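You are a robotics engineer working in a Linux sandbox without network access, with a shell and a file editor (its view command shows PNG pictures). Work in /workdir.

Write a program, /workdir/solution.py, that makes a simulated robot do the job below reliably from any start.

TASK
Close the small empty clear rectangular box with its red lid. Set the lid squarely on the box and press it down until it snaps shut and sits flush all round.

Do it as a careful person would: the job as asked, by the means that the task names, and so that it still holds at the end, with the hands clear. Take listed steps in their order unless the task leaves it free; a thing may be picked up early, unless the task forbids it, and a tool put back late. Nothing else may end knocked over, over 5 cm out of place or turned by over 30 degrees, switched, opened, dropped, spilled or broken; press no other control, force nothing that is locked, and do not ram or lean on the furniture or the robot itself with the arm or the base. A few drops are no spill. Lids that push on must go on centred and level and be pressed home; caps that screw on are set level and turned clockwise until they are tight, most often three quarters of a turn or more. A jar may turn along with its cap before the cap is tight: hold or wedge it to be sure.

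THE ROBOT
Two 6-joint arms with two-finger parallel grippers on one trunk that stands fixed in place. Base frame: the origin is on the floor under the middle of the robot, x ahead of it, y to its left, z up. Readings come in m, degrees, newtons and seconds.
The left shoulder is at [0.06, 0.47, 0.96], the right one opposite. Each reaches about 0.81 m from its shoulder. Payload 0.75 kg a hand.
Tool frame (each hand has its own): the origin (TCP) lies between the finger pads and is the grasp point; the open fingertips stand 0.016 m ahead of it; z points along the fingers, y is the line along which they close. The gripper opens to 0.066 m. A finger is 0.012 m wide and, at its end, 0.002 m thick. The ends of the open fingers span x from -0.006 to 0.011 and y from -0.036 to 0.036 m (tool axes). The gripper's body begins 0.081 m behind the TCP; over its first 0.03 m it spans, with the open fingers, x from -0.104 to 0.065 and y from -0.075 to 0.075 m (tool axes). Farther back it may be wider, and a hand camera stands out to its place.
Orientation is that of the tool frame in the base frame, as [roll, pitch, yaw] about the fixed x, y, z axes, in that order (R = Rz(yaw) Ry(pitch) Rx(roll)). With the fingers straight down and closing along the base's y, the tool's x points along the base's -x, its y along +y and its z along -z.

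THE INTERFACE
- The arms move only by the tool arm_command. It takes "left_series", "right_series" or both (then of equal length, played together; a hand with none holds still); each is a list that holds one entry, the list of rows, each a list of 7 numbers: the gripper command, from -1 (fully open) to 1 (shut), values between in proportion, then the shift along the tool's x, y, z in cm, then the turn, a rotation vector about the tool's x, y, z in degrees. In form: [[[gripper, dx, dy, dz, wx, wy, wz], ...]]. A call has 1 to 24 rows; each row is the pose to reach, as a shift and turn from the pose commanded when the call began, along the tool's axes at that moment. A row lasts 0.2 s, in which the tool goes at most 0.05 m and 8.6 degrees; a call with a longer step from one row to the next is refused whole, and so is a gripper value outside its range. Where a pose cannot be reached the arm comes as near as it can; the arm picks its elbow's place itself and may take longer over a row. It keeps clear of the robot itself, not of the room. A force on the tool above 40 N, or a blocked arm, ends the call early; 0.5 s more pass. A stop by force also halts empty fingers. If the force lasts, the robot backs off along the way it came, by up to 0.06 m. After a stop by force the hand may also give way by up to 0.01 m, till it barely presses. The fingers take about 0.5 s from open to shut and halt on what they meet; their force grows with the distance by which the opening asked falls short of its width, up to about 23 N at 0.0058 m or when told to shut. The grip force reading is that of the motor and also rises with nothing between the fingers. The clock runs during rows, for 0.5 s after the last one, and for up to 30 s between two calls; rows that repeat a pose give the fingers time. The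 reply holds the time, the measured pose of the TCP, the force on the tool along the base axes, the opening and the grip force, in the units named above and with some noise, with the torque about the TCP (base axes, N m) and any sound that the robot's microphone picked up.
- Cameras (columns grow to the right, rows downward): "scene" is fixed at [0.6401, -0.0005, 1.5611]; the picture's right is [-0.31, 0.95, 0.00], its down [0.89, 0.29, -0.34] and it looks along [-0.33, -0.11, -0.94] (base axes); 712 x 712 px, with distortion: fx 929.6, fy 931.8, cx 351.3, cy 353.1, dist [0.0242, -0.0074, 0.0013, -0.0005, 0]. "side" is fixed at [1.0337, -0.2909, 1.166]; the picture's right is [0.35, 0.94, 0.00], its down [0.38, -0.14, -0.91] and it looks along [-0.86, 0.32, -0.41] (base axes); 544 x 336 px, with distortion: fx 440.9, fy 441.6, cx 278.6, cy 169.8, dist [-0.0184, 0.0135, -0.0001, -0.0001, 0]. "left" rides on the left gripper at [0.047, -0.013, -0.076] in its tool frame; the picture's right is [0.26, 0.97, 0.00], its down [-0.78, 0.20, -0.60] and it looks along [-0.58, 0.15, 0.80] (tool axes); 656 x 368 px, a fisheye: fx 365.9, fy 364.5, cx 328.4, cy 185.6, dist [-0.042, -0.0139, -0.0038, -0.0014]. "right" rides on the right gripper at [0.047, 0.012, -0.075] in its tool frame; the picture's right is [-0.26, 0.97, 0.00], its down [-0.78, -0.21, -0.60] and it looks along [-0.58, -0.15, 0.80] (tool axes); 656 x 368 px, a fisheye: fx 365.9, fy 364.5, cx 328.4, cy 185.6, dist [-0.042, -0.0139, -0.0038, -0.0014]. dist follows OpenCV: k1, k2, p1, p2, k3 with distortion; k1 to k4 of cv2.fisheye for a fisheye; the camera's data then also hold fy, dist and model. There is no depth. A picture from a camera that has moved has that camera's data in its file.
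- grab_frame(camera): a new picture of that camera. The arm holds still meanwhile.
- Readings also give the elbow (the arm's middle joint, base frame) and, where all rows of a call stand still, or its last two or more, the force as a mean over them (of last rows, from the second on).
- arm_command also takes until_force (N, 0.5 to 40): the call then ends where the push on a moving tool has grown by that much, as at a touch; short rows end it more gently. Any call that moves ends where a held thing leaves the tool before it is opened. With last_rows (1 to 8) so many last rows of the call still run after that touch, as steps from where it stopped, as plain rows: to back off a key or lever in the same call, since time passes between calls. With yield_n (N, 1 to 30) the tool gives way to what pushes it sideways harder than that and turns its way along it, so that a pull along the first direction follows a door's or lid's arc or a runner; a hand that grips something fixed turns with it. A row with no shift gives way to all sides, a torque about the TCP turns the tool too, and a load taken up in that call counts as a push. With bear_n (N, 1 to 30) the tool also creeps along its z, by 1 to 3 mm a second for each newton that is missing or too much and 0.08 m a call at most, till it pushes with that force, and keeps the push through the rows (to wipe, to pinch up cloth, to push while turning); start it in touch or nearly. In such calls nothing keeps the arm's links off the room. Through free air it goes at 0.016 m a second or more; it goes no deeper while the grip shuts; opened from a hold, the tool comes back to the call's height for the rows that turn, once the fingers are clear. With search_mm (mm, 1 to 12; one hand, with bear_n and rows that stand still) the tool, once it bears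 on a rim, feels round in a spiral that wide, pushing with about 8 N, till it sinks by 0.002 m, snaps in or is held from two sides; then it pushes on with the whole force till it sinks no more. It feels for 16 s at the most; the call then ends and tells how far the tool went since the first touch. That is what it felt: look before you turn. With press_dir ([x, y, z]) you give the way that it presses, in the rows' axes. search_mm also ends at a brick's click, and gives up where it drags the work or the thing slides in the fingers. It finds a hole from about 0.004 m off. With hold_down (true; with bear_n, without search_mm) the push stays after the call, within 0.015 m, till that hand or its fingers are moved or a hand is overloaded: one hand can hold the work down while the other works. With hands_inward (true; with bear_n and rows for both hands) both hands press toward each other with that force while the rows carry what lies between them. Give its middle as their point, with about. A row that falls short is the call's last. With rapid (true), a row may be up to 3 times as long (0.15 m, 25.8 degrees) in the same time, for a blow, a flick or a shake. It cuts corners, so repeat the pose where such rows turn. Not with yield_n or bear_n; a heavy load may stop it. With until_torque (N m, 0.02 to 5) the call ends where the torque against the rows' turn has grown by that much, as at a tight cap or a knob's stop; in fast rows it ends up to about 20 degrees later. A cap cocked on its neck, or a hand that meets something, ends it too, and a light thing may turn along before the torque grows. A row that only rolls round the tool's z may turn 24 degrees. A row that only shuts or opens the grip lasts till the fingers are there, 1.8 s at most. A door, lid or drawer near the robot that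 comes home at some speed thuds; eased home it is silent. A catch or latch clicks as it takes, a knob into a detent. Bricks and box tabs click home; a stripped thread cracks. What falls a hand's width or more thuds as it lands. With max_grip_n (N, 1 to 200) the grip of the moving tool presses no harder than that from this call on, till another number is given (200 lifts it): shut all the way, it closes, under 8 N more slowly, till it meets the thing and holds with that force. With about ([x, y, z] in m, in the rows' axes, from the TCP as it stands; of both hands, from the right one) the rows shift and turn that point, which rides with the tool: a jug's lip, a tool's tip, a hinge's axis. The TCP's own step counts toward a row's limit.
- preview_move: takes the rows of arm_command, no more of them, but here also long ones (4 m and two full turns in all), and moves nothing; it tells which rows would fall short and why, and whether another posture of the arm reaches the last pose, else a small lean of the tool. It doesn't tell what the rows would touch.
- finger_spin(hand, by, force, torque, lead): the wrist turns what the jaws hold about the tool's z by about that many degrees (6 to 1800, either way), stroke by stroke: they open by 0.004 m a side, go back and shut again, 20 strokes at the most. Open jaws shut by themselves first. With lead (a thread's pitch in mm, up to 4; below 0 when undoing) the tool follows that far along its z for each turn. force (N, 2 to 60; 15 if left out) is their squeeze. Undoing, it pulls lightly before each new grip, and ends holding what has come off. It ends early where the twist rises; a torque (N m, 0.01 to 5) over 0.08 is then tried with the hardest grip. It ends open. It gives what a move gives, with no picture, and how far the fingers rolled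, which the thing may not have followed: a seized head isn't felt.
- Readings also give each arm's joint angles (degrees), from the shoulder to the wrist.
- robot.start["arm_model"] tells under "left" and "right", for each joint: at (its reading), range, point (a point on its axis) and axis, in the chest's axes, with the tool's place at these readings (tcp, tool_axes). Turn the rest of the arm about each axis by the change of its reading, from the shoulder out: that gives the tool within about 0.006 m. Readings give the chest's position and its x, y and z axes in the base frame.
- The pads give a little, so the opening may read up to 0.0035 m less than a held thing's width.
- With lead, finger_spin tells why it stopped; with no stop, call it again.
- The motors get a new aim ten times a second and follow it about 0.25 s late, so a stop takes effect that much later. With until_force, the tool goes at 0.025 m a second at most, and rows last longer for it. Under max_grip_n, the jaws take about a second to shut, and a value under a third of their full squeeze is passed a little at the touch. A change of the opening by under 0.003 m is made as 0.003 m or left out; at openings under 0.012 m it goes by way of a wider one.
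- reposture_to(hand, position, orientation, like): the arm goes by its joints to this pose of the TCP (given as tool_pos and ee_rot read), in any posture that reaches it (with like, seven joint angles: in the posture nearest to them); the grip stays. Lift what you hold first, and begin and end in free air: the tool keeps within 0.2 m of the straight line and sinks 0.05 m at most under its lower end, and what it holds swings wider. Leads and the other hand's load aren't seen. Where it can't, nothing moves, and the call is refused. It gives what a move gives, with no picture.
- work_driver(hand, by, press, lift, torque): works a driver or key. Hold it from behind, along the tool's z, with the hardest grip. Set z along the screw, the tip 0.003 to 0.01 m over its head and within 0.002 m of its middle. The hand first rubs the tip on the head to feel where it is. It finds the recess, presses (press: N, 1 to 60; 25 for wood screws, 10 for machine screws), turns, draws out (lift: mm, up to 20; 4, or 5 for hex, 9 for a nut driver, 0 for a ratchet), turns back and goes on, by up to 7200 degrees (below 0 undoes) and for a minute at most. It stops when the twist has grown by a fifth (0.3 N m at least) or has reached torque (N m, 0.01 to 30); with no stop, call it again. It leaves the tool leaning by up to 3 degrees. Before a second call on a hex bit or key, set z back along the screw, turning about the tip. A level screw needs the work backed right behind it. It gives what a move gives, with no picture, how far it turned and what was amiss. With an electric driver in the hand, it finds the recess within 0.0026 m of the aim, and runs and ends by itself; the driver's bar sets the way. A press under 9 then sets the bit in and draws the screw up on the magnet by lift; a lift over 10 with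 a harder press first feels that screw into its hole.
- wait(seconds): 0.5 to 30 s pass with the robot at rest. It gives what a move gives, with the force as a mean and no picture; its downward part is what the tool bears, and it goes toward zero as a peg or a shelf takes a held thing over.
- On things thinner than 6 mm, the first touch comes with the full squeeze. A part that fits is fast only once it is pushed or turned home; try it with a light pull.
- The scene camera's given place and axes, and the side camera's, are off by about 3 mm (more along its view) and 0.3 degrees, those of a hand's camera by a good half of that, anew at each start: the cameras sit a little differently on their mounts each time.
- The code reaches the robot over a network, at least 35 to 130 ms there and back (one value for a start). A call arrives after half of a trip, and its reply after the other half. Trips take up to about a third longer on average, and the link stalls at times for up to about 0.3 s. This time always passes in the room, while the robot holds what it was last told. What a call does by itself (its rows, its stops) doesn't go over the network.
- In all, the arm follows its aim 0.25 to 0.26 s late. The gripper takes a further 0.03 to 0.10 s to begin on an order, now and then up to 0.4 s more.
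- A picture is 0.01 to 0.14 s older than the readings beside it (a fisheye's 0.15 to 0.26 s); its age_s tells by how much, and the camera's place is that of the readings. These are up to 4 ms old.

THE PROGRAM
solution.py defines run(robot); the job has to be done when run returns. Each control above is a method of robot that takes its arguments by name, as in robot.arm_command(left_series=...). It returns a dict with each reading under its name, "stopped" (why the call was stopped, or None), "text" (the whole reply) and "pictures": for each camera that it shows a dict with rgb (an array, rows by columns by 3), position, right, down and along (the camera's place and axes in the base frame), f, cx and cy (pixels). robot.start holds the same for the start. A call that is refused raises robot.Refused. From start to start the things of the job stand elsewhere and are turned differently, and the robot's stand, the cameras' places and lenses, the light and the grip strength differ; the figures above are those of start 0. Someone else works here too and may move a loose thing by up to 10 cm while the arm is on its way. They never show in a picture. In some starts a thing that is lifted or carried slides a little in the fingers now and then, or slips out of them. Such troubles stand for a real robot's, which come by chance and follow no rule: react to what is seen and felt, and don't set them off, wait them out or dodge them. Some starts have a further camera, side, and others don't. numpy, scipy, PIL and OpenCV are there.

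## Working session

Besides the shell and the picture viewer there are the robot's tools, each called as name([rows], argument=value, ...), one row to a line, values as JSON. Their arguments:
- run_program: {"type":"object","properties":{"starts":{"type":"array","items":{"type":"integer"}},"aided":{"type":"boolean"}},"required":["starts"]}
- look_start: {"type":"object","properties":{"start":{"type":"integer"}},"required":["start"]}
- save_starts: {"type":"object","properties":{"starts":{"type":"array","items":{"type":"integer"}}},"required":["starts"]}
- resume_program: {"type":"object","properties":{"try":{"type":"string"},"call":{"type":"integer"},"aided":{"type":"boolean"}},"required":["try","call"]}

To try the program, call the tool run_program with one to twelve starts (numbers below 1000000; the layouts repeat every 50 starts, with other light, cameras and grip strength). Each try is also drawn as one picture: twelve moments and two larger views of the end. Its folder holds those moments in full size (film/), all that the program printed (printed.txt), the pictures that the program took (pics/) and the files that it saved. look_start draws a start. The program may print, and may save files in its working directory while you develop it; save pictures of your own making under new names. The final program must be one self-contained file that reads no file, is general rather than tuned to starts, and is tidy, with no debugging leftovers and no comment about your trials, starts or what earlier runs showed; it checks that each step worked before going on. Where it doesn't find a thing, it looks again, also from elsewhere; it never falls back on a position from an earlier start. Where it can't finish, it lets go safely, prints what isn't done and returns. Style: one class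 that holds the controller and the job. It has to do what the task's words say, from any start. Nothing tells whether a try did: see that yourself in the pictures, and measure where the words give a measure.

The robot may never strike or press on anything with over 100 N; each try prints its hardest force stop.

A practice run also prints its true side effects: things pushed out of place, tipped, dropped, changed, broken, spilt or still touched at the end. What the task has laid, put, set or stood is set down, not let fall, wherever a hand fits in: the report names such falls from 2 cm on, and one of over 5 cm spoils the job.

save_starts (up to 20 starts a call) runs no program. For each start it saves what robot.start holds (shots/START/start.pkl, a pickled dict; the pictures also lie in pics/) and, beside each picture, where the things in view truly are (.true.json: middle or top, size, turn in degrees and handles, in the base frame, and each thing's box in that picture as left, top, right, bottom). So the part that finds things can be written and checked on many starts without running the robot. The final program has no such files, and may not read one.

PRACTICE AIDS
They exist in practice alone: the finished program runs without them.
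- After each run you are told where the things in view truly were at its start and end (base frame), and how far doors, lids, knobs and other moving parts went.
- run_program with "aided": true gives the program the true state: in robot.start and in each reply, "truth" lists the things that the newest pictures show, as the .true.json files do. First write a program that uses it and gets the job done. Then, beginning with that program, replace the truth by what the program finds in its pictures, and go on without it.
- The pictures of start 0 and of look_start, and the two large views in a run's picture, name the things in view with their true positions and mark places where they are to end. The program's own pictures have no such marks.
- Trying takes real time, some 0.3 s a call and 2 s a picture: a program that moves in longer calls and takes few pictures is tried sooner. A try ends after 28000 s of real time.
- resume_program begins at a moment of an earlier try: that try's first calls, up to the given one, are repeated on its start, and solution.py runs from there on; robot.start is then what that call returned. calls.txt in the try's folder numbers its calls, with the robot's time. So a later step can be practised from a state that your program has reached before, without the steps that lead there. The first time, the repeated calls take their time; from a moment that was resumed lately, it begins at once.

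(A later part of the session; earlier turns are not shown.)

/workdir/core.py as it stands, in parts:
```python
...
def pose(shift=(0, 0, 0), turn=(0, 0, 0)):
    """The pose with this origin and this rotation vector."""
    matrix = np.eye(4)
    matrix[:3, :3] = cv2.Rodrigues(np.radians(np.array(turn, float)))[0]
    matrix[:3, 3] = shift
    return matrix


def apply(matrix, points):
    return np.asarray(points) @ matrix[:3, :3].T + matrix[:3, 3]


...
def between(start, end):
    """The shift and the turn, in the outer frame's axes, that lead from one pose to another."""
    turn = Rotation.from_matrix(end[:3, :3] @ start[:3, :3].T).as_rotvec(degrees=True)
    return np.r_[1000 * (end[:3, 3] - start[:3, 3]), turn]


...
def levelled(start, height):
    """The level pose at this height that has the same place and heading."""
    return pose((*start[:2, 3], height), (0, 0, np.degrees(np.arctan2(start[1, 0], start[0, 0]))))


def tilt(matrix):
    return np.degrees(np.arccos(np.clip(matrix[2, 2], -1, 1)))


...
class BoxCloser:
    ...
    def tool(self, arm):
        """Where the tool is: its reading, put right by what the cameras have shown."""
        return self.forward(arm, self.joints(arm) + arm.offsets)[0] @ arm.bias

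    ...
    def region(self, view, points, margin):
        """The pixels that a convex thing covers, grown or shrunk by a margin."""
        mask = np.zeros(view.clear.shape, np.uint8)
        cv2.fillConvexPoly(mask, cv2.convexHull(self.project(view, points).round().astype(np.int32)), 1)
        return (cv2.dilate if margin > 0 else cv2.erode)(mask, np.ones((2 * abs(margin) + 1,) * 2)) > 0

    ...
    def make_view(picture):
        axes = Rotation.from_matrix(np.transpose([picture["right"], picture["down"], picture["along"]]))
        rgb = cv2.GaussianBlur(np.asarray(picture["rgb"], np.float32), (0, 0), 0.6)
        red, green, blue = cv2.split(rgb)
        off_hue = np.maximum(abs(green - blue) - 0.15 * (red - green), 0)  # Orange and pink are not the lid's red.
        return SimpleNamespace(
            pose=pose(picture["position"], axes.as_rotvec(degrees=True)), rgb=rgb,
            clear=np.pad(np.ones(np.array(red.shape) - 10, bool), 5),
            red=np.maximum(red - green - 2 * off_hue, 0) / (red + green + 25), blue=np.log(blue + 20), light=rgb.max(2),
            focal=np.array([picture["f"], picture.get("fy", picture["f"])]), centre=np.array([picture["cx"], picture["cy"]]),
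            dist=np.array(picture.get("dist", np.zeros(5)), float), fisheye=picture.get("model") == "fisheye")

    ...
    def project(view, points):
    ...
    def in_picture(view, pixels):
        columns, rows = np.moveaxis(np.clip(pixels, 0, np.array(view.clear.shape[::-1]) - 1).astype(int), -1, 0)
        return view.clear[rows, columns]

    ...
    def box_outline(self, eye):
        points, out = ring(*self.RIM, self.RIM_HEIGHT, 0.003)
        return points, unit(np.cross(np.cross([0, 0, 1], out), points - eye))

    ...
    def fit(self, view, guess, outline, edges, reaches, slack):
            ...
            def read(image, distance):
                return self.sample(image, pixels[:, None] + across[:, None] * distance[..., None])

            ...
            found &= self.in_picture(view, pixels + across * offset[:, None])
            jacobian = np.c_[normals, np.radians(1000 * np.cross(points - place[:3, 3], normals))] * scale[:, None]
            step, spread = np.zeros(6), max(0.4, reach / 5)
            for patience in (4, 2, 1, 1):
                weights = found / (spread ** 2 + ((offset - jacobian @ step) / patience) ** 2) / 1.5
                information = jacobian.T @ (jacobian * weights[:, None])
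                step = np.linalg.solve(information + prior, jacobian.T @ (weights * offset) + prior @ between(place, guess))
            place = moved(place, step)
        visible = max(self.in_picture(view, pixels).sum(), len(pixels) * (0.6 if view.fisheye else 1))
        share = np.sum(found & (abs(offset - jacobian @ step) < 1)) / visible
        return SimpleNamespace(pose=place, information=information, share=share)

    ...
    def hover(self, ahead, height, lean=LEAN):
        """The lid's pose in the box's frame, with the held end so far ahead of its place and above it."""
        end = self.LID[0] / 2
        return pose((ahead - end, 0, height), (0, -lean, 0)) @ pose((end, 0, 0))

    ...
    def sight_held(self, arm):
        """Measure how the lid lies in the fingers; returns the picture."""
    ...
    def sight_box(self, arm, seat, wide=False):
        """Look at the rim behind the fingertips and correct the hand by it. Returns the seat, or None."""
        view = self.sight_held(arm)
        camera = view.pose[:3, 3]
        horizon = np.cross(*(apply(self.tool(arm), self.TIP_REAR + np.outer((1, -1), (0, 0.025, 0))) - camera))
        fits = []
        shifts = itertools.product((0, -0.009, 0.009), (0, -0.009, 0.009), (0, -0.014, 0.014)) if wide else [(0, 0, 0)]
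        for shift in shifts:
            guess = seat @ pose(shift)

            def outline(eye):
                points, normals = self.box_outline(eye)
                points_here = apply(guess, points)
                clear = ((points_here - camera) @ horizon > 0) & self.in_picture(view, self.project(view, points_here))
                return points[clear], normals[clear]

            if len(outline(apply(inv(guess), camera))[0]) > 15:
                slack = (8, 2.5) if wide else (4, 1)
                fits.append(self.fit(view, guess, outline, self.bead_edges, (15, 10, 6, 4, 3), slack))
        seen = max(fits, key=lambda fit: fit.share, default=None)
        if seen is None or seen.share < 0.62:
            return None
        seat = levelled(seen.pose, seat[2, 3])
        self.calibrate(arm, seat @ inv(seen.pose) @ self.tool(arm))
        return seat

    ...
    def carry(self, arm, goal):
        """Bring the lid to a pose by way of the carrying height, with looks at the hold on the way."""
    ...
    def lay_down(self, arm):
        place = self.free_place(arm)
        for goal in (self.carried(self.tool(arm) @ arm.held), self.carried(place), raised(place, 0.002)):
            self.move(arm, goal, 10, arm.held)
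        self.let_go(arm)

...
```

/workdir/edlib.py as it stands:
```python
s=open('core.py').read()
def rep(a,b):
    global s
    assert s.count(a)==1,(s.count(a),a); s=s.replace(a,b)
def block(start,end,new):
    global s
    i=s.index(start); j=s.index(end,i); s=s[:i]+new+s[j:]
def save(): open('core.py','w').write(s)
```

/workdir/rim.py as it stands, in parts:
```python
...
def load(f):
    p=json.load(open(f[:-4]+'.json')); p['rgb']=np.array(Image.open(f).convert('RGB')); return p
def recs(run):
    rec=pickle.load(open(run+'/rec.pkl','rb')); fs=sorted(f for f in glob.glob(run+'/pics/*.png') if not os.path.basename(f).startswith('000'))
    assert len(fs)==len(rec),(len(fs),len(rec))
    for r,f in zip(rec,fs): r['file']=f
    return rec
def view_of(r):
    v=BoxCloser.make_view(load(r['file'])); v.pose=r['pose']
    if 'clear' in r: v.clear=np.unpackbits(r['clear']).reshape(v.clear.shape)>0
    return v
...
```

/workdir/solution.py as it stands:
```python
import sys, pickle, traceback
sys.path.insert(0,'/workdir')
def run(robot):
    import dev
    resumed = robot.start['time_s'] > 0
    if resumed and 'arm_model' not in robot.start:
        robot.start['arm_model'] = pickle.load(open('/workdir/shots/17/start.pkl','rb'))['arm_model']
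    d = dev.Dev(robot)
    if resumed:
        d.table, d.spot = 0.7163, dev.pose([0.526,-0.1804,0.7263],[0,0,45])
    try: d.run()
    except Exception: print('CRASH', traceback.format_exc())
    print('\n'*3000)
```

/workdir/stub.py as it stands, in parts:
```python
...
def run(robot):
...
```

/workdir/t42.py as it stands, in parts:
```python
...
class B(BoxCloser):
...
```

View /workdir/v/a.png

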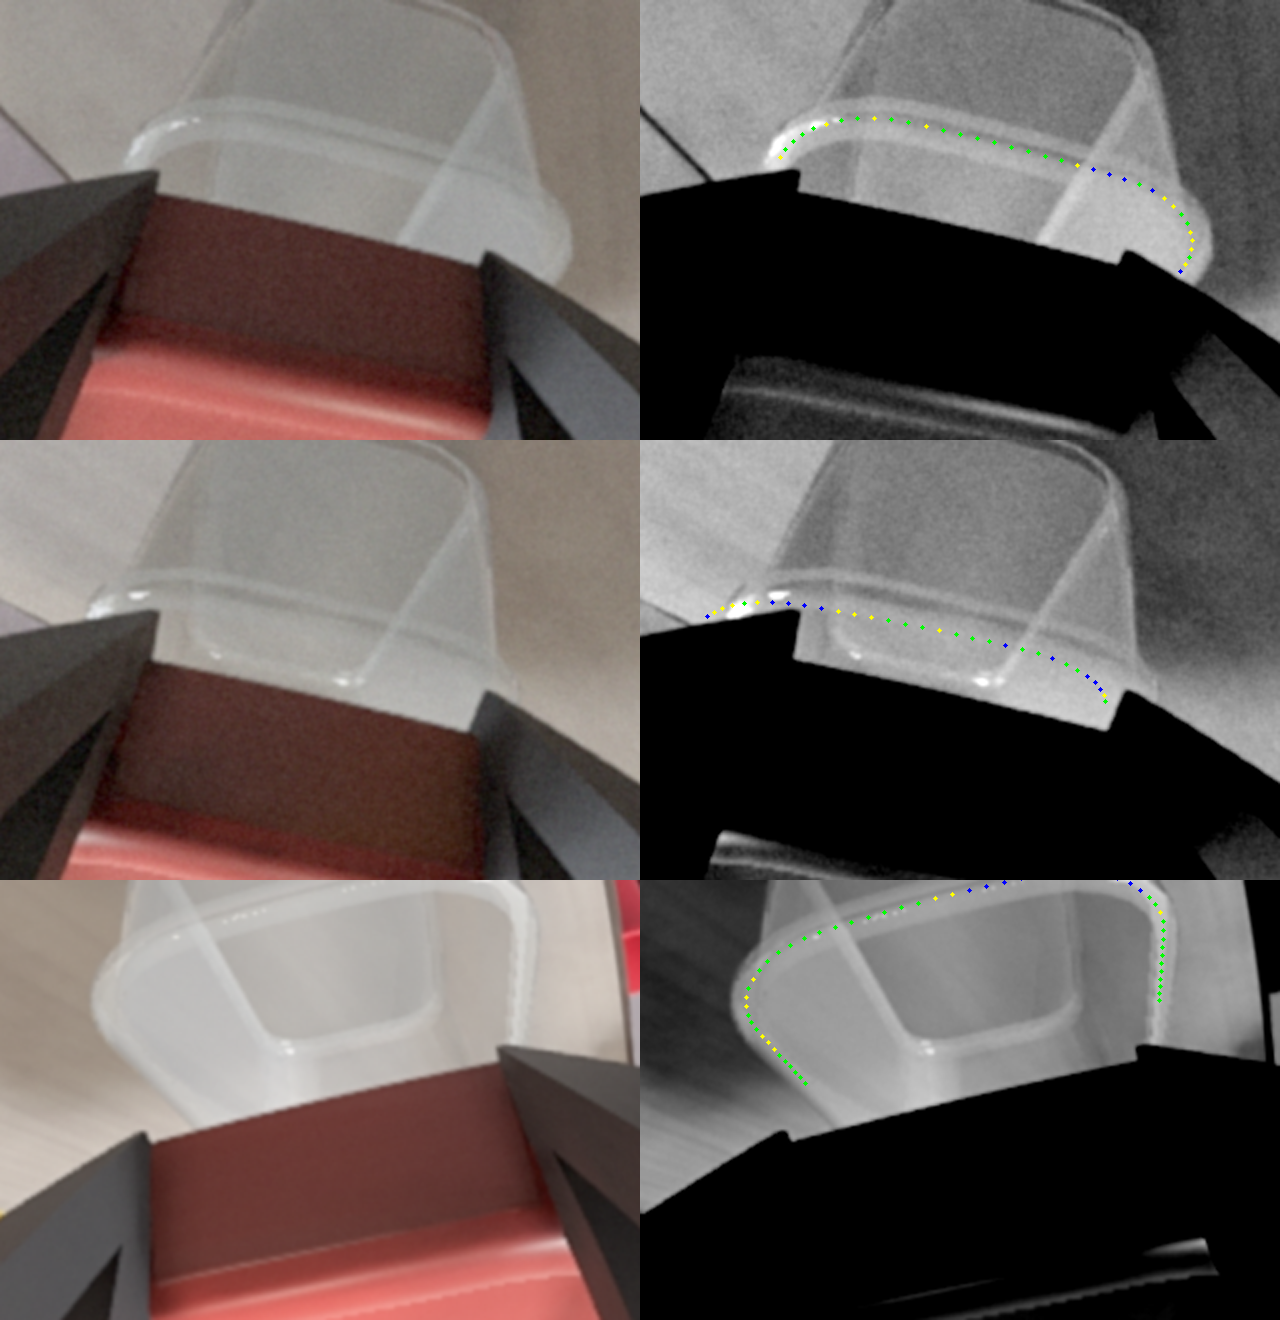

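```bash
cd /workdir && cat > t43.py <<'EOF'
from t42 import *
def one(run):
    cv2.setNumThreads(1); rng=np.random.default_rng(len(run)+int(run.split('start')[1]))
    try: rec=recs(run)
    except Exception: return []
    b=B(); o=[]
    for r in rec:
        if r.get('wide'):
            b.v=view_of(r); b.T=r['tools'][r['cam']]; b.fits=[]; b.sight_box(None,r['seat'],True)
            if not b.fits: continue
            f=max(b.fits,key=lambda f:f.share)
            if f.share<0.8: continue
            for k in range(12):
                a,d=rng.uniform(0,6.3),rng.uniform(0.015,0.07); seat=pose((d*np.cos(a),d*np.sin(a),0))@r['seat']@pose(turn=(0,0,rng.normal()*8))
                b.fits=[]; b.sight_box(None,seat,True)
                if not b.fits: continue
                g=max(b.fits,key=lambda f:f.share); P=np.array([-0.08,0,0]); e=1000*norm(apply(g.pose,P)-apply(f.pose,P))
                o.append((d*1000,g.share,e,norm(between(g.pose,f.pose)[3:]),len(b.fits)))
    return o
if __name__=='__main__':
    with Pool(2) as p: A=np.array(sum(p.map(one,sorted(glob.glob('runs/02[4678]_*'))),[]))
    bad=(A[:,2]>5)|(A[:,3]>6); print(len(A),bad.sum())
    for th in (0.55,0.62,0.66,0.7,0.75,0.8): print(th,'bad accepted',(bad&(A[:,1]>=th)).sum(),'good accepted',(~bad&(A[:,1]>=th)).sum())
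    print(A[bad&(A[:,1]>0.66)])
EOF
time python3 t43.py
```

```text
542 437
0.55 bad accepted 185 good accepted 105
0.62 bad accepted 127 good accepted 104
0.66 bad accepted 95 good accepted 104
0.7 bad accepted 69 good accepted 103
0.75 bad accepted 42 good accepted 101
0.8 bad accepted 28 good accepted 96
[[59.71  0.74 56.19  5.81  3.  ]
 [29.31  0.94  2.62  8.48 16.  ]
 [49.86  0.7  35.39  6.01 27.  ]
 [25.7   0.92  2.21  8.6  22.  ]
 [57.24  0.8  58.72  3.14 12.  ]
 [23.66  0.73 24.01  7.76 27.  ]
 [34.16  0.75 39.17  6.22 24.  ]
 [23.06  0.95  4.3   6.67 27.  ]
 [58.86  0.75 44.49  3.19  9.  ]
 [23.06  0.71 10.09  3.09 27.  ]
 [33.13  0.7  23.34  9.67 27.  ]
 [50.93  0.72 60.94  1.06 27.  ]
 [42.15  0.68 46.07  2.9  12.  ]
 [29.91  0.67 36.18  5.44 24.  ]
 [62.05  0.78 62.72  7.12 27.  ]
 [26.53  0.7  31.34  3.27 24.  ]
 [23.57  0.68 19.1   4.23 27.  ]
 [34.18  1.    2.07 10.7  26.  ]
 [31.64  0.75 16.2   5.25 16.  ]
 [53.97  0.67 69.39 15.68 26.  ]
 [48.01  0.76 16.24  5.54 12.  ]
 [40.71  0.73 22.73  9.03 27.  ]
 [46.52  0.69 36.62  3.7   6.  ]
 [40.28  0.67 54.47  7.1  14.  ]
 [41.84  0.75 34.61  6.4  20.  ]
 [67.24  0.7  61.74  9.73 15.  ]
 [27.65  0.85 59.29  5.1  27.  ]
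 [41.16  0.71 37.4   6.52 24.  ]
 [30.73  0.84 59.34  5.66 27.  ]
 [64.69  0.73 72.72  4.8  12.  ]
 [25.14  0.74 34.82  4.55 27.  ]
 [60.48  0.74 69.11  4.85 27.  ]
 [60.64  0.71 55.42  6.24 13.  ]
 [30.49  0.67 30.33  7.1  17.  ]
 [50.18  0.67 52.78  4.19 27.  ]
 [23.1   0.69 52.67  9.01 27.  ]
 [37.98  0.67 38.29  2.17 15.  ]
 [44.07  0.75 39.99  5.75 18.  ]
 [50.1   0.73 38.36  7.17 16.  ]
 [18.92  0.71 10.68  5.46 27.  ]
 [27.6   0.73 29.5   4.09 27.  ]
 [57.78  0.88 68.72  2.3   8.  ]
 [19.49  0.67 49.31  2.25 24.  ]
 [61.24  0.89 52.55  9.29 15.  ]
 [16.02  0.73  8.47  0.96 27.  ]
 [36.9   0.69 58.32  2.65 24.  ]
 [50.09  0.71 71.55  1.7  18.  ]
 [27.3   0.67 11.91  3.47 21.  ]
 [32.64  0.97  2.28  8.82 15.  ]
 [28.44  0.93  2.78  6.01 27.  ]
 [24.26  0.67 26.32 12.41 16.  ]
 [47.99  0.67 47.22  4.24 12.  ]
 [38.78  0.68 39.97  8.81 12.  ]
 [58.68  1.   70.12  4.94  7.  ]
 [27.36  0.93 11.14  5.58 27.  ]
 [25.46  0.95  9.03 13.78 20.  ]
 [54.42  1.   63.51  6.17  9.  ]
 [26.54  0.95 11.39  9.41 20.  ]
 [69.46  0.8  66.5  13.92  3.  ]
 [39.01  0.8  39.71  9.27 15.  ]
 [26.75  0.85 20.59 21.44 20.  ]
 [32.49  0.92  5.07  3.88 27.  ]
 [50.42  0.68 44.77 13.4  10.  ]
 [37.33  0.77 10.54  3.97 15.  ]
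 [44.37  0.72 24.11  8.37 27.  ]
 [29.37  0.71  4.23  9.52 27.  ]
 [37.22  0.79 10.19  4.5  27.  ]
 [49.1   0.95 36.62  4.86 27.  ]
 [45.14  0.67 42.69  4.32 24.  ]
 [39.75  0.81 55.88  4.78 27.  ]
 [63.22  0.79 69.5   5.46 27.  ]
 [38.78  0.88  7.72  1.98 15.  ]
 [18.64  1.    2.49  7.35 26.  ]
 [21.56  0.93  2.51  6.24 27.  ]
 [21.13  0.97  3.63  6.09 24.  ]
 [44.37  0.72 28.23  9.77 27.  ]
 [47.87  0.71 38.28  6.01 27.  ]
 [24.43  0.71 31.74  6.43 21.  ]
 [39.44  0.71 33.89  8.51 15.  ]
 [29.44  0.69 15.32  2.51 27.  ]
 [31.47  0.68  6.26  1.58 27.  ]
 [27.12  0.67 42.06 10.94 27.  ]
 [23.93  0.69 22.3   5.33 27.  ]
 [67.94  0.69 70.16  9.31  8.  ]
 [29.61  0.67 20.58  3.22 27.  ]
 [37.32  0.7  32.33  3.76 21.  ]
 [49.12  0.68 49.58  2.52  5.  ]
 [45.42  0.81 51.44  2.7  12.  ]
 [43.38  0.78 35.22  9.14 12.  ]
 [37.06  0.75 34.96  9.04 15.  ]
 [35.68  0.89  1.61  6.79 21.  ]
 [40.02  0.74 42.51  5.32 12.  ]
 [61.96  0.77 62.31  8.17 18.  ]
 [37.94  0.76 24.65 12.56 27.  ]
 [30.25  0.74  6.25 11.37 27.  ]]
real	0m40.533s
user	1m11.349s
sys	0m0.294s
```

```bash
cd /workdir && cat > t44.py <<'EOF'
from t42 import *
class C(B):
    def bead_edges(s,view,read,offsets,scale,normals):
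        o,f=super().bead_edges(view,read,offsets,scale,normals); s.of=(o,f); return o,f
    def fit(s,view,guess,outline,*a):
        f=super().fit(view,guess,outline,*a); f.of=s.of; f.n=len(s.of[0])
        P,N=s.box_outline(apply(inv(f.pose),view.pose[:3,3])); P=apply(f.pose,P); cam=view.pose[:3,3]
        hor=np.cross(*(apply(s.T,s.TIP_REAR+np.outer((1,-1),(0,0.025,0)))-cam))
        f.m=(((P-cam)@hor>0)&s.in_picture(view,s.project(view,P))).sum()
        return f
def feats(b,seat,f0):
    out=[]
    for g in b.fits:
        P=np.array([-0.08,0,0]); e=1000*norm(apply(g.pose,P)-apply(f0.pose,P)); d=between(seat,g.pose)
        out.append((g.share,g.n,g.m,e,norm(between(g.pose,f0.pose)[3:]),norm(d[:2]),d[2],norm(d[3:5]),abs(d[5])))
    return np.array(out)
def one(run):
    cv2.setNumThreads(1); rng=np.random.default_rng(len(run)+int(run.split('start')[1]))
    try: rec=recs(run)
    except Exception: return []
    b=C(); o=[]
    for r in rec:
        if 'wide' in r:
            b.v=view_of(r); b.T=r['tools'][r['cam']]; b.fits=[]; b.sight_box(None,r['seat'],r['wide'])
            if not b.fits: continue
            f=max(b.fits,key=lambda f:f.share)
            if f.share<0.7: continue
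            o.append(('true' if r['wide'] else 'near',feats(b,r['seat'],f)))
            for k in range(14*r['wide']):
                a,d=rng.uniform(0,6.3),rng.uniform(0.015,0.07); seat=pose((d*np.cos(a),d*np.sin(a),0))@r['seat']@pose(turn=(0,0,rng.normal()*8))
                b.fits=[]; b.sight_box(None,seat,True)
                if b.fits: o.append(('moved',feats(b,seat,f)))
    return o
if __name__=='__main__':
    with Pool(2) as p: A=sum(p.map(one,sorted(glob.glob('runs/02[4678]_*'))),[])
    pickle.dump(A,open('v/rimfeat.pkl','wb'))
    for kind in ('true','near'):
        T=np.array([a[a[:,0].argmax()] for k,a in A if k==kind]); print(kind,len(T))
        for q in (0,5,50,95,100): print(q,np.percentile(T,q,axis=0))
    T=np.array([a[a[:,0].argmax()] for k,a in A if k=='moved']); T=T[(T[:,3]>8)&(T[:,0]>0.72)]; print(T)
EOF
time python3 t44.py
```

```text
true 47
0 [  0.7   23.    20.     0.     0.     0.26 -26.48   0.47   0.01]
5 [ 0.85 30.   29.8   0.    0.    0.52 -2.61  0.62  0.05]
50 [ 0.97 40.   44.    0.    0.    2.78  3.7   1.51  0.58]
95 [ 1.   53.4  53.7   0.    0.   10.93 15.86  3.47  1.46]
100 [ 1.   56.   62.    0.    0.   12.53 25.48  4.75  1.93]
near 42
0 [ 0.71 37.   36.    0.    0.    0.12 -1.77  0.08  0.  ]
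5 [ 0.81 38.   38.    0.    0.    0.16 -1.04  0.12  0.03]
50 [ 0.92 41.   41.5   0.    0.    0.51 -0.12  0.34  0.17]
95 [ 1.   47.   46.95  0.    0.    1.4   0.74  0.67  0.39]
100 [ 1.   51.   53.    0.    0.    2.18  1.03  1.53  0.45]
[[  0.74  21.     0.    56.19   5.81   5.67  -7.16   2.17   1.69]
 [  0.79  18.     0.    36.55   4.63   9.    18.09   1.76   0.07]
 [  0.8   16.     0.    58.72   3.14  17.05  -8.68   1.91   1.57]
 [  0.73  37.    40.    24.01   7.76  10.98  15.99   6.83   3.11]
 [  0.75  23.     0.    39.17   6.22   8.38  20.59   1.59   0.78]
 [  0.75  20.     0.    44.49   3.19  11.1    4.47   0.91   0.47]
 [  0.78  27.    24.    62.72   7.12   5.72  23.67   6.93   9.23]
 [  0.75  40.    47.    16.2    5.25  24.13 -11.14   4.13   5.17]
 [  0.76  38.    49.    16.24   5.54  35.55  -8.14   5.62   3.8 ]
 [  0.73  34.    38.    22.73   9.03  22.7   20.18   4.7    3.2 ]
 [  0.75  32.    45.    34.61   6.4   18.04 -16.47   6.68   0.99]
 [  0.85  53.    67.    59.29   5.1   27.64 -46.23   5.81  12.76]
 [  0.84  52.    67.    59.34   5.66  25.68 -45.73   6.32   6.64]
 [  0.73  26.     0.    72.72   4.8    7.91  -7.1    3.47   1.83]
 [  0.84  26.     0.    56.67   5.92  16.88   3.27   3.85   1.3 ]
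 [  0.74  31.    11.    34.82   4.55   2.32  23.07   1.56   1.1 ]
 [  0.74  38.    38.    69.11   4.85  16.92 -20.51   4.85  10.06]
 [  0.75  42.    43.    39.99   5.75  20.28 -20.91   5.58   1.46]
 [  0.73  39.    43.    38.36   7.17  25.74 -18.72   6.7    5.76]
 [  0.73  17.     4.    29.5    4.09  13.25  15.2    1.15   0.98]
 [  0.88  16.    24.    68.72   2.3    9.92 -16.39   1.43   0.83]
 [  0.89  29.     0.    52.55   9.29  23.16   8.68   6.55   3.53]
 [  1.    26.     0.    47.58  12.42  15.92   5.13   6.39   5.32]
 [  0.95  21.    15.    80.95   5.88  10.57 -12.25   2.68   2.25]
 [  0.88  26.     0.    42.34  11.28  11.69   7.91   5.91   3.6 ]
 [  0.79  24.    14.    79.23  13.37  21.38 -11.51   6.46   5.84]
 [  0.77  32.     0.    44.46   2.22  27.43   8.92   2.38   2.34]
 [  0.92  19.     0.    48.89   2.48  15.45  14.71   1.02   3.35]
 [  1.    16.     0.    51.96   8.2    8.54   3.35   3.13   4.1 ]
 [  0.74  26.    20.    32.39   7.76  17.31  16.5    3.29   2.62]
 [  0.75  20.    28.    61.34  11.89  14.93 -14.84   6.46   5.47]
 [  0.78  23.    31.    33.72   2.35   7.25  -1.54   1.78   1.68]
 [  1.    20.    28.     9.47   1.87  11.79  12.64   0.47   1.69]
 [  0.78  18.    29.    11.29   8.13  20.58  11.93   4.45   4.37]
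 [  0.8   25.    27.    12.83   1.38  24.99  13.01   0.61   1.79]
 [  1.    19.    27.    49.37   2.2   27.58  -5.46   1.51   1.14]
 [  1.    18.    30.    15.46  13.36  16.39  10.     6.82   3.67]
 [  1.    17.    29.    12.74   1.06  20.26  11.63   0.31   1.45]
 [  0.79  40.    42.    10.19   4.5   29.31  14.6    5.35   7.81]
 [  0.95  43.    45.    36.62   4.86  21.06 -14.13   5.3    0.99]
 [  0.81  49.    45.    55.88   4.78  11.74 -16.22   5.32   5.42]
 [  0.79  50.    45.    69.5    5.46   6.22 -17.92   5.79   0.22]
 [  0.82  49.    43.    72.85   7.35   9.68 -18.86   7.52   3.69]
 [  0.83  16.     0.    47.21  13.9    8.06   5.94   1.32   0.08]
 [  0.81  25.     0.    51.44   2.7    6.25  -4.06   1.97   0.54]
 [  0.78  37.    45.    35.22   9.14  16.17 -16.6    7.26   0.81]
 [  0.75  36.    45.    34.96   9.04  10.28 -16.59   7.05   1.17]
 [  0.74  38.    52.    42.51   5.32  12.65 -25.23   6.06   0.02]
 [  0.77  25.     8.    62.31   8.17   3.87   4.2    2.99   0.64]
 [  0.76  44.    43.    24.65  12.56  21.75  20.85   7.72   3.36]]
real	0m49.332s
user	1m26.396s
sys	0m0.306s
```

```bash
cd /workdir && cat > ed15.py <<'EOF'
from edlib import *
block("        view = self.sight_held(arm)\n        camera","        seat = levelled(seen.pose, seat[2, 3])",'''        view = self.sight_held(arm)
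        ahead = self.TIP_REAR + list(itertools.product((0, -0.1), np.linspace(-0.12, 0.12, 13), [0]))
        view.clear &= ~self.region(view, apply(self.tool(arm), ahead), 1)
        view.least = 0.23
        shifts = itertools.product((0, -0.009, 0.009), (0, -0.009, 0.009), (0, -0.014, 0.014)) if wide else [(0, 0, 0)]
        fits = [self.fit(view, seat @ pose(shift), self.box_outline, self.bead_edges, (15, 10, 6, 4, 3),
                         (8, 2.5) if wide else (4, 1)) for shift in shifts]
        score, seen = max(((fit.share - 0.04 * max(0, tilt(fit.pose) - 2.5), fit) for fit in fits), key=itemgetter(0))
        if score < (0.55 if self.box_stayed else 0.74 if wide else 0.65):
            return None
''')
rep("len(pixels) * (0.6 if view.fisheye else 1))","len(pixels) * view.least)")
rep('''        return SimpleNamespace(
            pose=pose(picture["position"], axes.as_rotvec(degrees=True)), rgb=rgb,
''','''        fisheye = picture.get("model") == "fisheye"
        return SimpleNamespace(
            pose=pose(picture["position"], axes.as_rotvec(degrees=True)), rgb=rgb,
            least=0.6 if fisheye else 1,  # This much of an outline counts, even if less of it is in view.
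''')
rep('''fisheye=picture.get("model") == "fisheye")''','''fisheye=fisheye)''')
save()
EOF
cp core.py core_v6.py; python3 ed15.py; cat > t45.py <<'EOF'
from t42 import *
import core_v6
class O(core_v6.BoxCloser):
    __init__=B.__init__; sight_held=B.sight_held; tool=B.tool; calibrate=B.calibrate
    def fit(s,*a): f=super().fit(*a); s.fits.append(f); return f
def go(b,r,seat,wide):
    b.v=view_of(r); b.T=r['tools'][r['cam']]; b.fits=[]; b.box_stayed=False; b.sight_box(None,seat,wide); return b.fits
def feats(fits,seat,f0):
    out=[]
    for g in fits:
        P=np.array([-0.08,0,0]); e=1000*norm(apply(g.pose,P)-apply(f0.pose,P)); d=between(seat,g.pose)
        out.append((g.share-0.04*max(0,tilt(g.pose)-2.5),g.share,e,norm(between(g.pose,f0.pose)[3:]),norm(d[:2]),d[2],norm(d[3:5]),abs(d[5])))
    return np.array(out)
def one(run):
    cv2.setNumThreads(1); rng=np.random.default_rng(len(run)+int(run.split('start')[1]))
    try: rec=recs(run)
    except Exception: return []
    b=B(); old=O(); o=[]
    for r in rec:
        if 'wide' in r:
            fs=go(old,r,r['seat'],r['wide'])
            if not fs: continue
            f=max(fs,key=lambda f:f.share)
            if f.share<0.72: continue
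            o.append(('true' if r['wide'] else 'near',feats(go(b,r,r['seat'],r['wide']),r['seat'],f)))
            for k in range(14*r['wide']):
                a,d=rng.uniform(0,6.3),rng.uniform(0.015,0.07); seat=pose((d*np.cos(a),d*np.sin(a),0))@r['seat']@pose(turn=(0,0,rng.normal()*8))
                o.append(('moved',feats(go(b,r,seat,True),seat,f)))
    return o
if __name__=='__main__':
    with Pool(2) as p: A=sum(p.map(one,sorted(glob.glob('runs/02[4678]_*'))),[])
    pickle.dump(A,open('v/rimfeat.pkl','wb'))
    for kind in ('true','near'):
        T=np.array([a[a[:,0].argmax()] for k,a in A if k==kind]); print(kind,len(T))
        for q in (0,5,50,95,100): print(q,np.percentile(T,q,axis=0))
    T=np.array([a[a[:,0].argmax()] for k,a in A if k=='moved']); bad=T[:,2]>6; print(len(T),bad.sum())
    for th in (0.55,0.62,0.66,0.7,0.74,0.8): print(th,(bad&(T[:,0]>th)).sum(),(~bad&(T[:,0]>th)).sum())
    print(T[bad&(T[:,0]>0.7)])
EOF
time python3 t45.py
```

```text
true 46
0 [  0.78   0.78   0.02   0.08   0.12 -45.05   0.12   0.04]
5 [  0.8    0.8    0.04   0.16   0.5  -18.44   0.32   0.07]
50 [0.95 0.95 0.36 1.03 2.57 2.54 1.35 0.42]
95 [ 1.    1.    1.37  2.51 10.93 10.88  2.79  1.26]
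100 [ 1.    1.   50.16  2.91 14.86 18.22  4.83  1.55]
near 41
0 [ 0.81  0.81  0.    0.    0.12 -1.29  0.08  0.  ]
5 [ 0.81  0.81  0.    0.    0.16 -1.04  0.12  0.02]
50 [ 0.9   0.9   0.02  0.02  0.53 -0.07  0.34  0.19]
95 [1.   1.   0.2  0.27 1.41 0.6  0.66 0.38]
100 [1.   1.   0.3  0.43 2.27 0.8  0.83 0.55]
644 499
0.55 88 143
0.62 50 143
0.66 24 139
0.7 15 136
0.74 6 133
0.8 2 119
[[  0.7    0.7   10.1    3.07  17.89  11.82   1.93   1.4 ]
 [  0.83   0.84   8.74   1.54  22.55  -4.96   2.97   1.  ]
 [  0.81   0.81  53.23   0.44  12.45 -45.22   0.46  10.57]
 [  0.76   0.8   63.21   4.67  12.71 -46.31   3.57   0.53]
 [  0.71   0.86  62.06   6.64   4.47 -36.02   6.22   4.27]
 [  0.71   0.72  12.42   2.64  25.9  -24.74   2.71   7.43]
 [  0.7    0.71  12.97   1.08  29.46 -24.3    2.65   3.84]
 [  0.79   0.79  48.33   3.71  17.27 -39.52   2.32  10.85]
 [  0.8    0.8   57.88   5.03   9.39 -40.08   0.34   0.5 ]
 [  0.7    0.71   8.96   4.57  25.25  13.56   2.59   1.38]
 [  0.74   0.89  50.84   5.76   7.12 -15.94   6.21   1.22]
 [  0.72   0.84  48.54   4.92   8.75 -15.42   5.48   5.45]
 [  0.72   0.84  66.46   4.95   8.83 -17.39   5.48   2.99]
 [  0.76   0.76   8.7    2.91  23.49  -1.99   2.44   1.69]
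 [  0.7    0.71  66.73   3.08  14.9  -35.19   2.71   4.11]]
real	1m18.712s
user	2m17.180s
sys	0m0.530s
```

```bash
cd /workdir && python3 - <<'EOF'
import pickle,numpy as np
np.set_printoptions(precision=2,suppress=True,linewidth=200)
A=pickle.load(open('v/rimfeat.pkl','rb'))
for k,a in A:
    if k=='true' and a[a[:,0].argmax()][2]>3: print(a[np.argsort(-a[:,0])[:6]])
sc=lambda a:a[:,0]-0.01*np.maximum(0,abs(a[:,5])-18)
for kind in ('true','moved'):
    T=np.array([np.r_[sc(a).max(),a[sc(a).argmax()]] for k,a in A if k==kind]); bad=T[:,3]>6
    print(kind,len(T),bad.sum(),[(th,int((bad&(T[:,0]>th)).sum()),int((~bad&(T[:,0]>th)).sum())) for th in (0.55,0.62,0.66,0.7,0.74,0.8)])
EOF
```

```text
[[  0.85   0.85  50.16   2.    14.86 -45.05   2.37   1.55]
 [  0.85   0.85   0.52   1.3    4.09  -1.39   0.6    0.39]
 [  0.83   0.83   2.     1.33   4.5    2.7    1.52   0.96]
 [  0.83   0.83   0.11   1.86   4.32  -1.8    1.15   0.44]
 [  0.81   0.81   0.37   1.73   4.56  -1.35   1.02   0.41]
 [  0.81   0.81   0.37   1.71   4.52  -1.33   1.     0.46]]
true 46 0 [(0.55, 0, 46), (0.62, 0, 46), (0.66, 0, 46), (0.7, 0, 46), (0.74, 0, 46), (0.8, 0, 43)]
moved 644 494 [(0.55, 54, 148), (0.62, 25, 147), (0.66, 12, 143), (0.7, 7, 137), (0.74, 2, 134), (0.8, 1, 119)]
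```

```bash
cd /workdir && cat > ed16.py <<'EOF'
from edlib import *
block("        score, seen = max(((fit.share - 0.04","            return None\n        seat = levelled(seen.pose",'''
        def score(fit):  # The walls and the bottom have edges too, but at odd heights and angles.
            return fit.share - max(0, tilt(fit.pose) - 2.5) / 25 - max(0, abs(fit.pose - seat)[2, 3] - 0.018) / 0.1

        seen = max(fits, key=score)
        if score(seen) < (0.55 if self.box_stayed else 0.72 if wide else 0.65):
''')
save()
EOF
python3 ed16.py && sed -n '/def sight_box/,/return seat/p' core.py && cat > stub.py <<'EOF'
import sys, pickle, traceback
sys.path.insert(0,'/workdir')
def run(robot):
    import dev
    mode = open('/workdir/mode.txt').read().split()
    resumed = robot.start['time_s'] > 0
    if resumed and 'arm_model' not in robot.start:
        robot.start['arm_model'] = pickle.load(open('/workdir/shots/17/start.pkl','rb'))['arm_model']
    class D(dev.Dev):
        laid = False
        def views(s):
            v = super().views()
            if 'noscene' in mode: next(v)
            return v
        def put(s, arm, seat):
            if 'lay' in mode and not s.laid:
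                s.laid = True; s.carry(arm, seat @ s.hover(0, 0.056)); return s.lay_down(arm)
            return super().put(arm, seat)
    d = D(robot)
    try: d.run()
    except Exception: print('CRASH', traceback.format_exc())
    print('\n'*3000)
EOF
cp stub.py solution.py; echo noscene > mode.txt
```

```text
    def sight_box(self, arm, seat, wide=False):
        """Look at the rim behind the fingertips and correct the hand by it. Returns the seat, or None."""
        view = self.sight_held(arm)
        ahead = self.TIP_REAR + list(itertools.product((0, -0.1), np.linspace(-0.12, 0.12, 13), [0]))
        view.clear &= ~self.region(view, apply(self.tool(arm), ahead), 1)
        view.least = 0.23
        shifts = itertools.product((0, -0.009, 0.009), (0, -0.009, 0.009), (0, -0.014, 0.014)) if wide else [(0, 0, 0)]
        fits = [self.fit(view, seat @ pose(shift), self.box_outline, self.bead_edges, (15, 10, 6, 4, 3),
                         (8, 2.5) if wide else (4, 1)) for shift in shifts]

        def score(fit):  # The walls and the bottom have edges too, but at odd heights and angles.
            return fit.share - max(0, tilt(fit.pose) - 2.5) / 25 - max(0, abs(fit.pose - seat)[2, 3] - 0.018) / 0.1

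        seen = max(fits, key=score)
        if score(seen) < (0.55 if self.box_stayed else 0.72 if wide else 0.65):
            return None
        seat = levelled(seen.pose, seat[2, 3])
        self.calibrate(arm, seat @ inv(seen.pose) @ self.tool(arm))
        return seat
```

run_program(starts=[250,262,255,269], aided=true)

```text
start 250: the program ran to its end; ended at 197 s after 119 calls; force stops 0; side effects: none; picture: runs/029_start250/film.png
truly, at the start (base frame, m): sample box middle [0.519, -0.037, 0.75], turned -63.0 degrees; lid middle [0.601, -0.177, 0.738], turned -135.0 degrees
truly, at the end (base frame, m): sample box middle [0.521, -0.041, 0.75], turned -62.0 degrees; storage box middle [0.564, 0.416, 0.788], turned -129.0 degrees; plastic dish middle [0.47, 0.724, 0.739], turned -135.0 degrees
truly, parts that move: kitchen scale tare button slides from 0 (shut) to 2 (open) mm: -0 at the start, -0 to -0 on the way, -0 at the end

start 262: the program ran to its end; ended at 111 s after 63 calls; force stops 0; side effects: none; picture: runs/029_start262/film.png
truly, at the start (base frame, m): sample box middle [0.371, 0.052, 0.75], turned -78.0 degrees; lid middle [0.53, -0.106, 0.738], turned -135.0 degrees
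truly, at the end (base frame, m): sample box middle [0.368, 0.056, 0.75], turned -76.0 degrees; storage box middle [0.494, 0.486, 0.788], turned -129.0 degrees
truly, parts that move: kitchen scale tare button slides from 0 (shut) to 2 (open) mm: -0 at the start, -0 to -0 on the way, -0 at the end

start 255: the program ran to its end; ended at 904 s after 499 calls; force stops 6, the hardest at 46 N; side effects: sample box was pushed out of place; picture: runs/029_start255/film.png
truly, at the start (base frame, m): sample box middle [0.396, -0.027, 0.75], turned -31.0 degrees; lid middle [0.495, -0.141, 0.738], turned -135.0 degrees; kitchen scale tare button middle [0.692, -0.043, 0.739], slid to -0.0 (shut 0.0, open 0.002); storage box middle [0.458, 0.451, 0.788], turned -129.0 degrees; kitchen scale middle [0.714, 0.057, 0.729], turned -45.0 degrees; sanding block middle [0.788, -0.081, 0.735], turned -133.0 degrees; rubber stamp middle [0.827, -0.156, 0.759], turned -135.0 degrees
truly, at the end (base frame, m): sample box middle [0.483, -0.094, 0.75], turned -28.0 degrees; storage box middle [0.458, 0.451, 0.788], turned -129.0 degrees; plastic dish middle [0.364, 0.759, 0.739], turned -135.0 degrees; cord lock without plunger middle [0.363, 0.776, 0.73], turned -95.0 degrees; cord lock middle [0.348, 0.79, 0.73], turned 15.0 degrees
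truly, parts that move: kitchen scale tare button slides from 0 (shut) to 2 (open) mm: -0 at the start, -0 to -0 on the way, -0 at the end; burred cord lock plunger slides from 0 (shut) to 3 (open) mm: -0 at the start, -0 to -0 on the way, -0 at the end; black cord lock plunger slides from 0 (shut) to 3 (open) mm: -0 at the start, -0 to -0 on the way, -0 at the end

start 269: the program ran to its end; ended at 482 s after 249 calls; force stops 1, the hardest at 54 N; side effects: none; picture: runs/029_start269/film.png
truly, at the start (base frame, m): sample box middle [0.465, 0.116, 0.75], turned 150.0 degrees; storage box middle [0.529, 0.451, 0.788], turned -129.0 degrees; lid middle [0.566, -0.141, 0.738], turned -135.0 degrees
truly, at the end (base frame, m): sample box middle [0.475, 0.114, 0.75], turned 154.0 degrees; storage box middle [0.529, 0.451, 0.788], turned -129.0 degrees; plastic dish middle [0.434, 0.759, 0.739], turned -135.0 degrees; lid middle [0.465, 0.094, 0.788], turned -31.0 degrees
truly, parts that move: kitchen scale tare button slides from 0 (shut) to 2 (open) mm: -0 at the start, -0 to -0 on the way, -0 at the end
```

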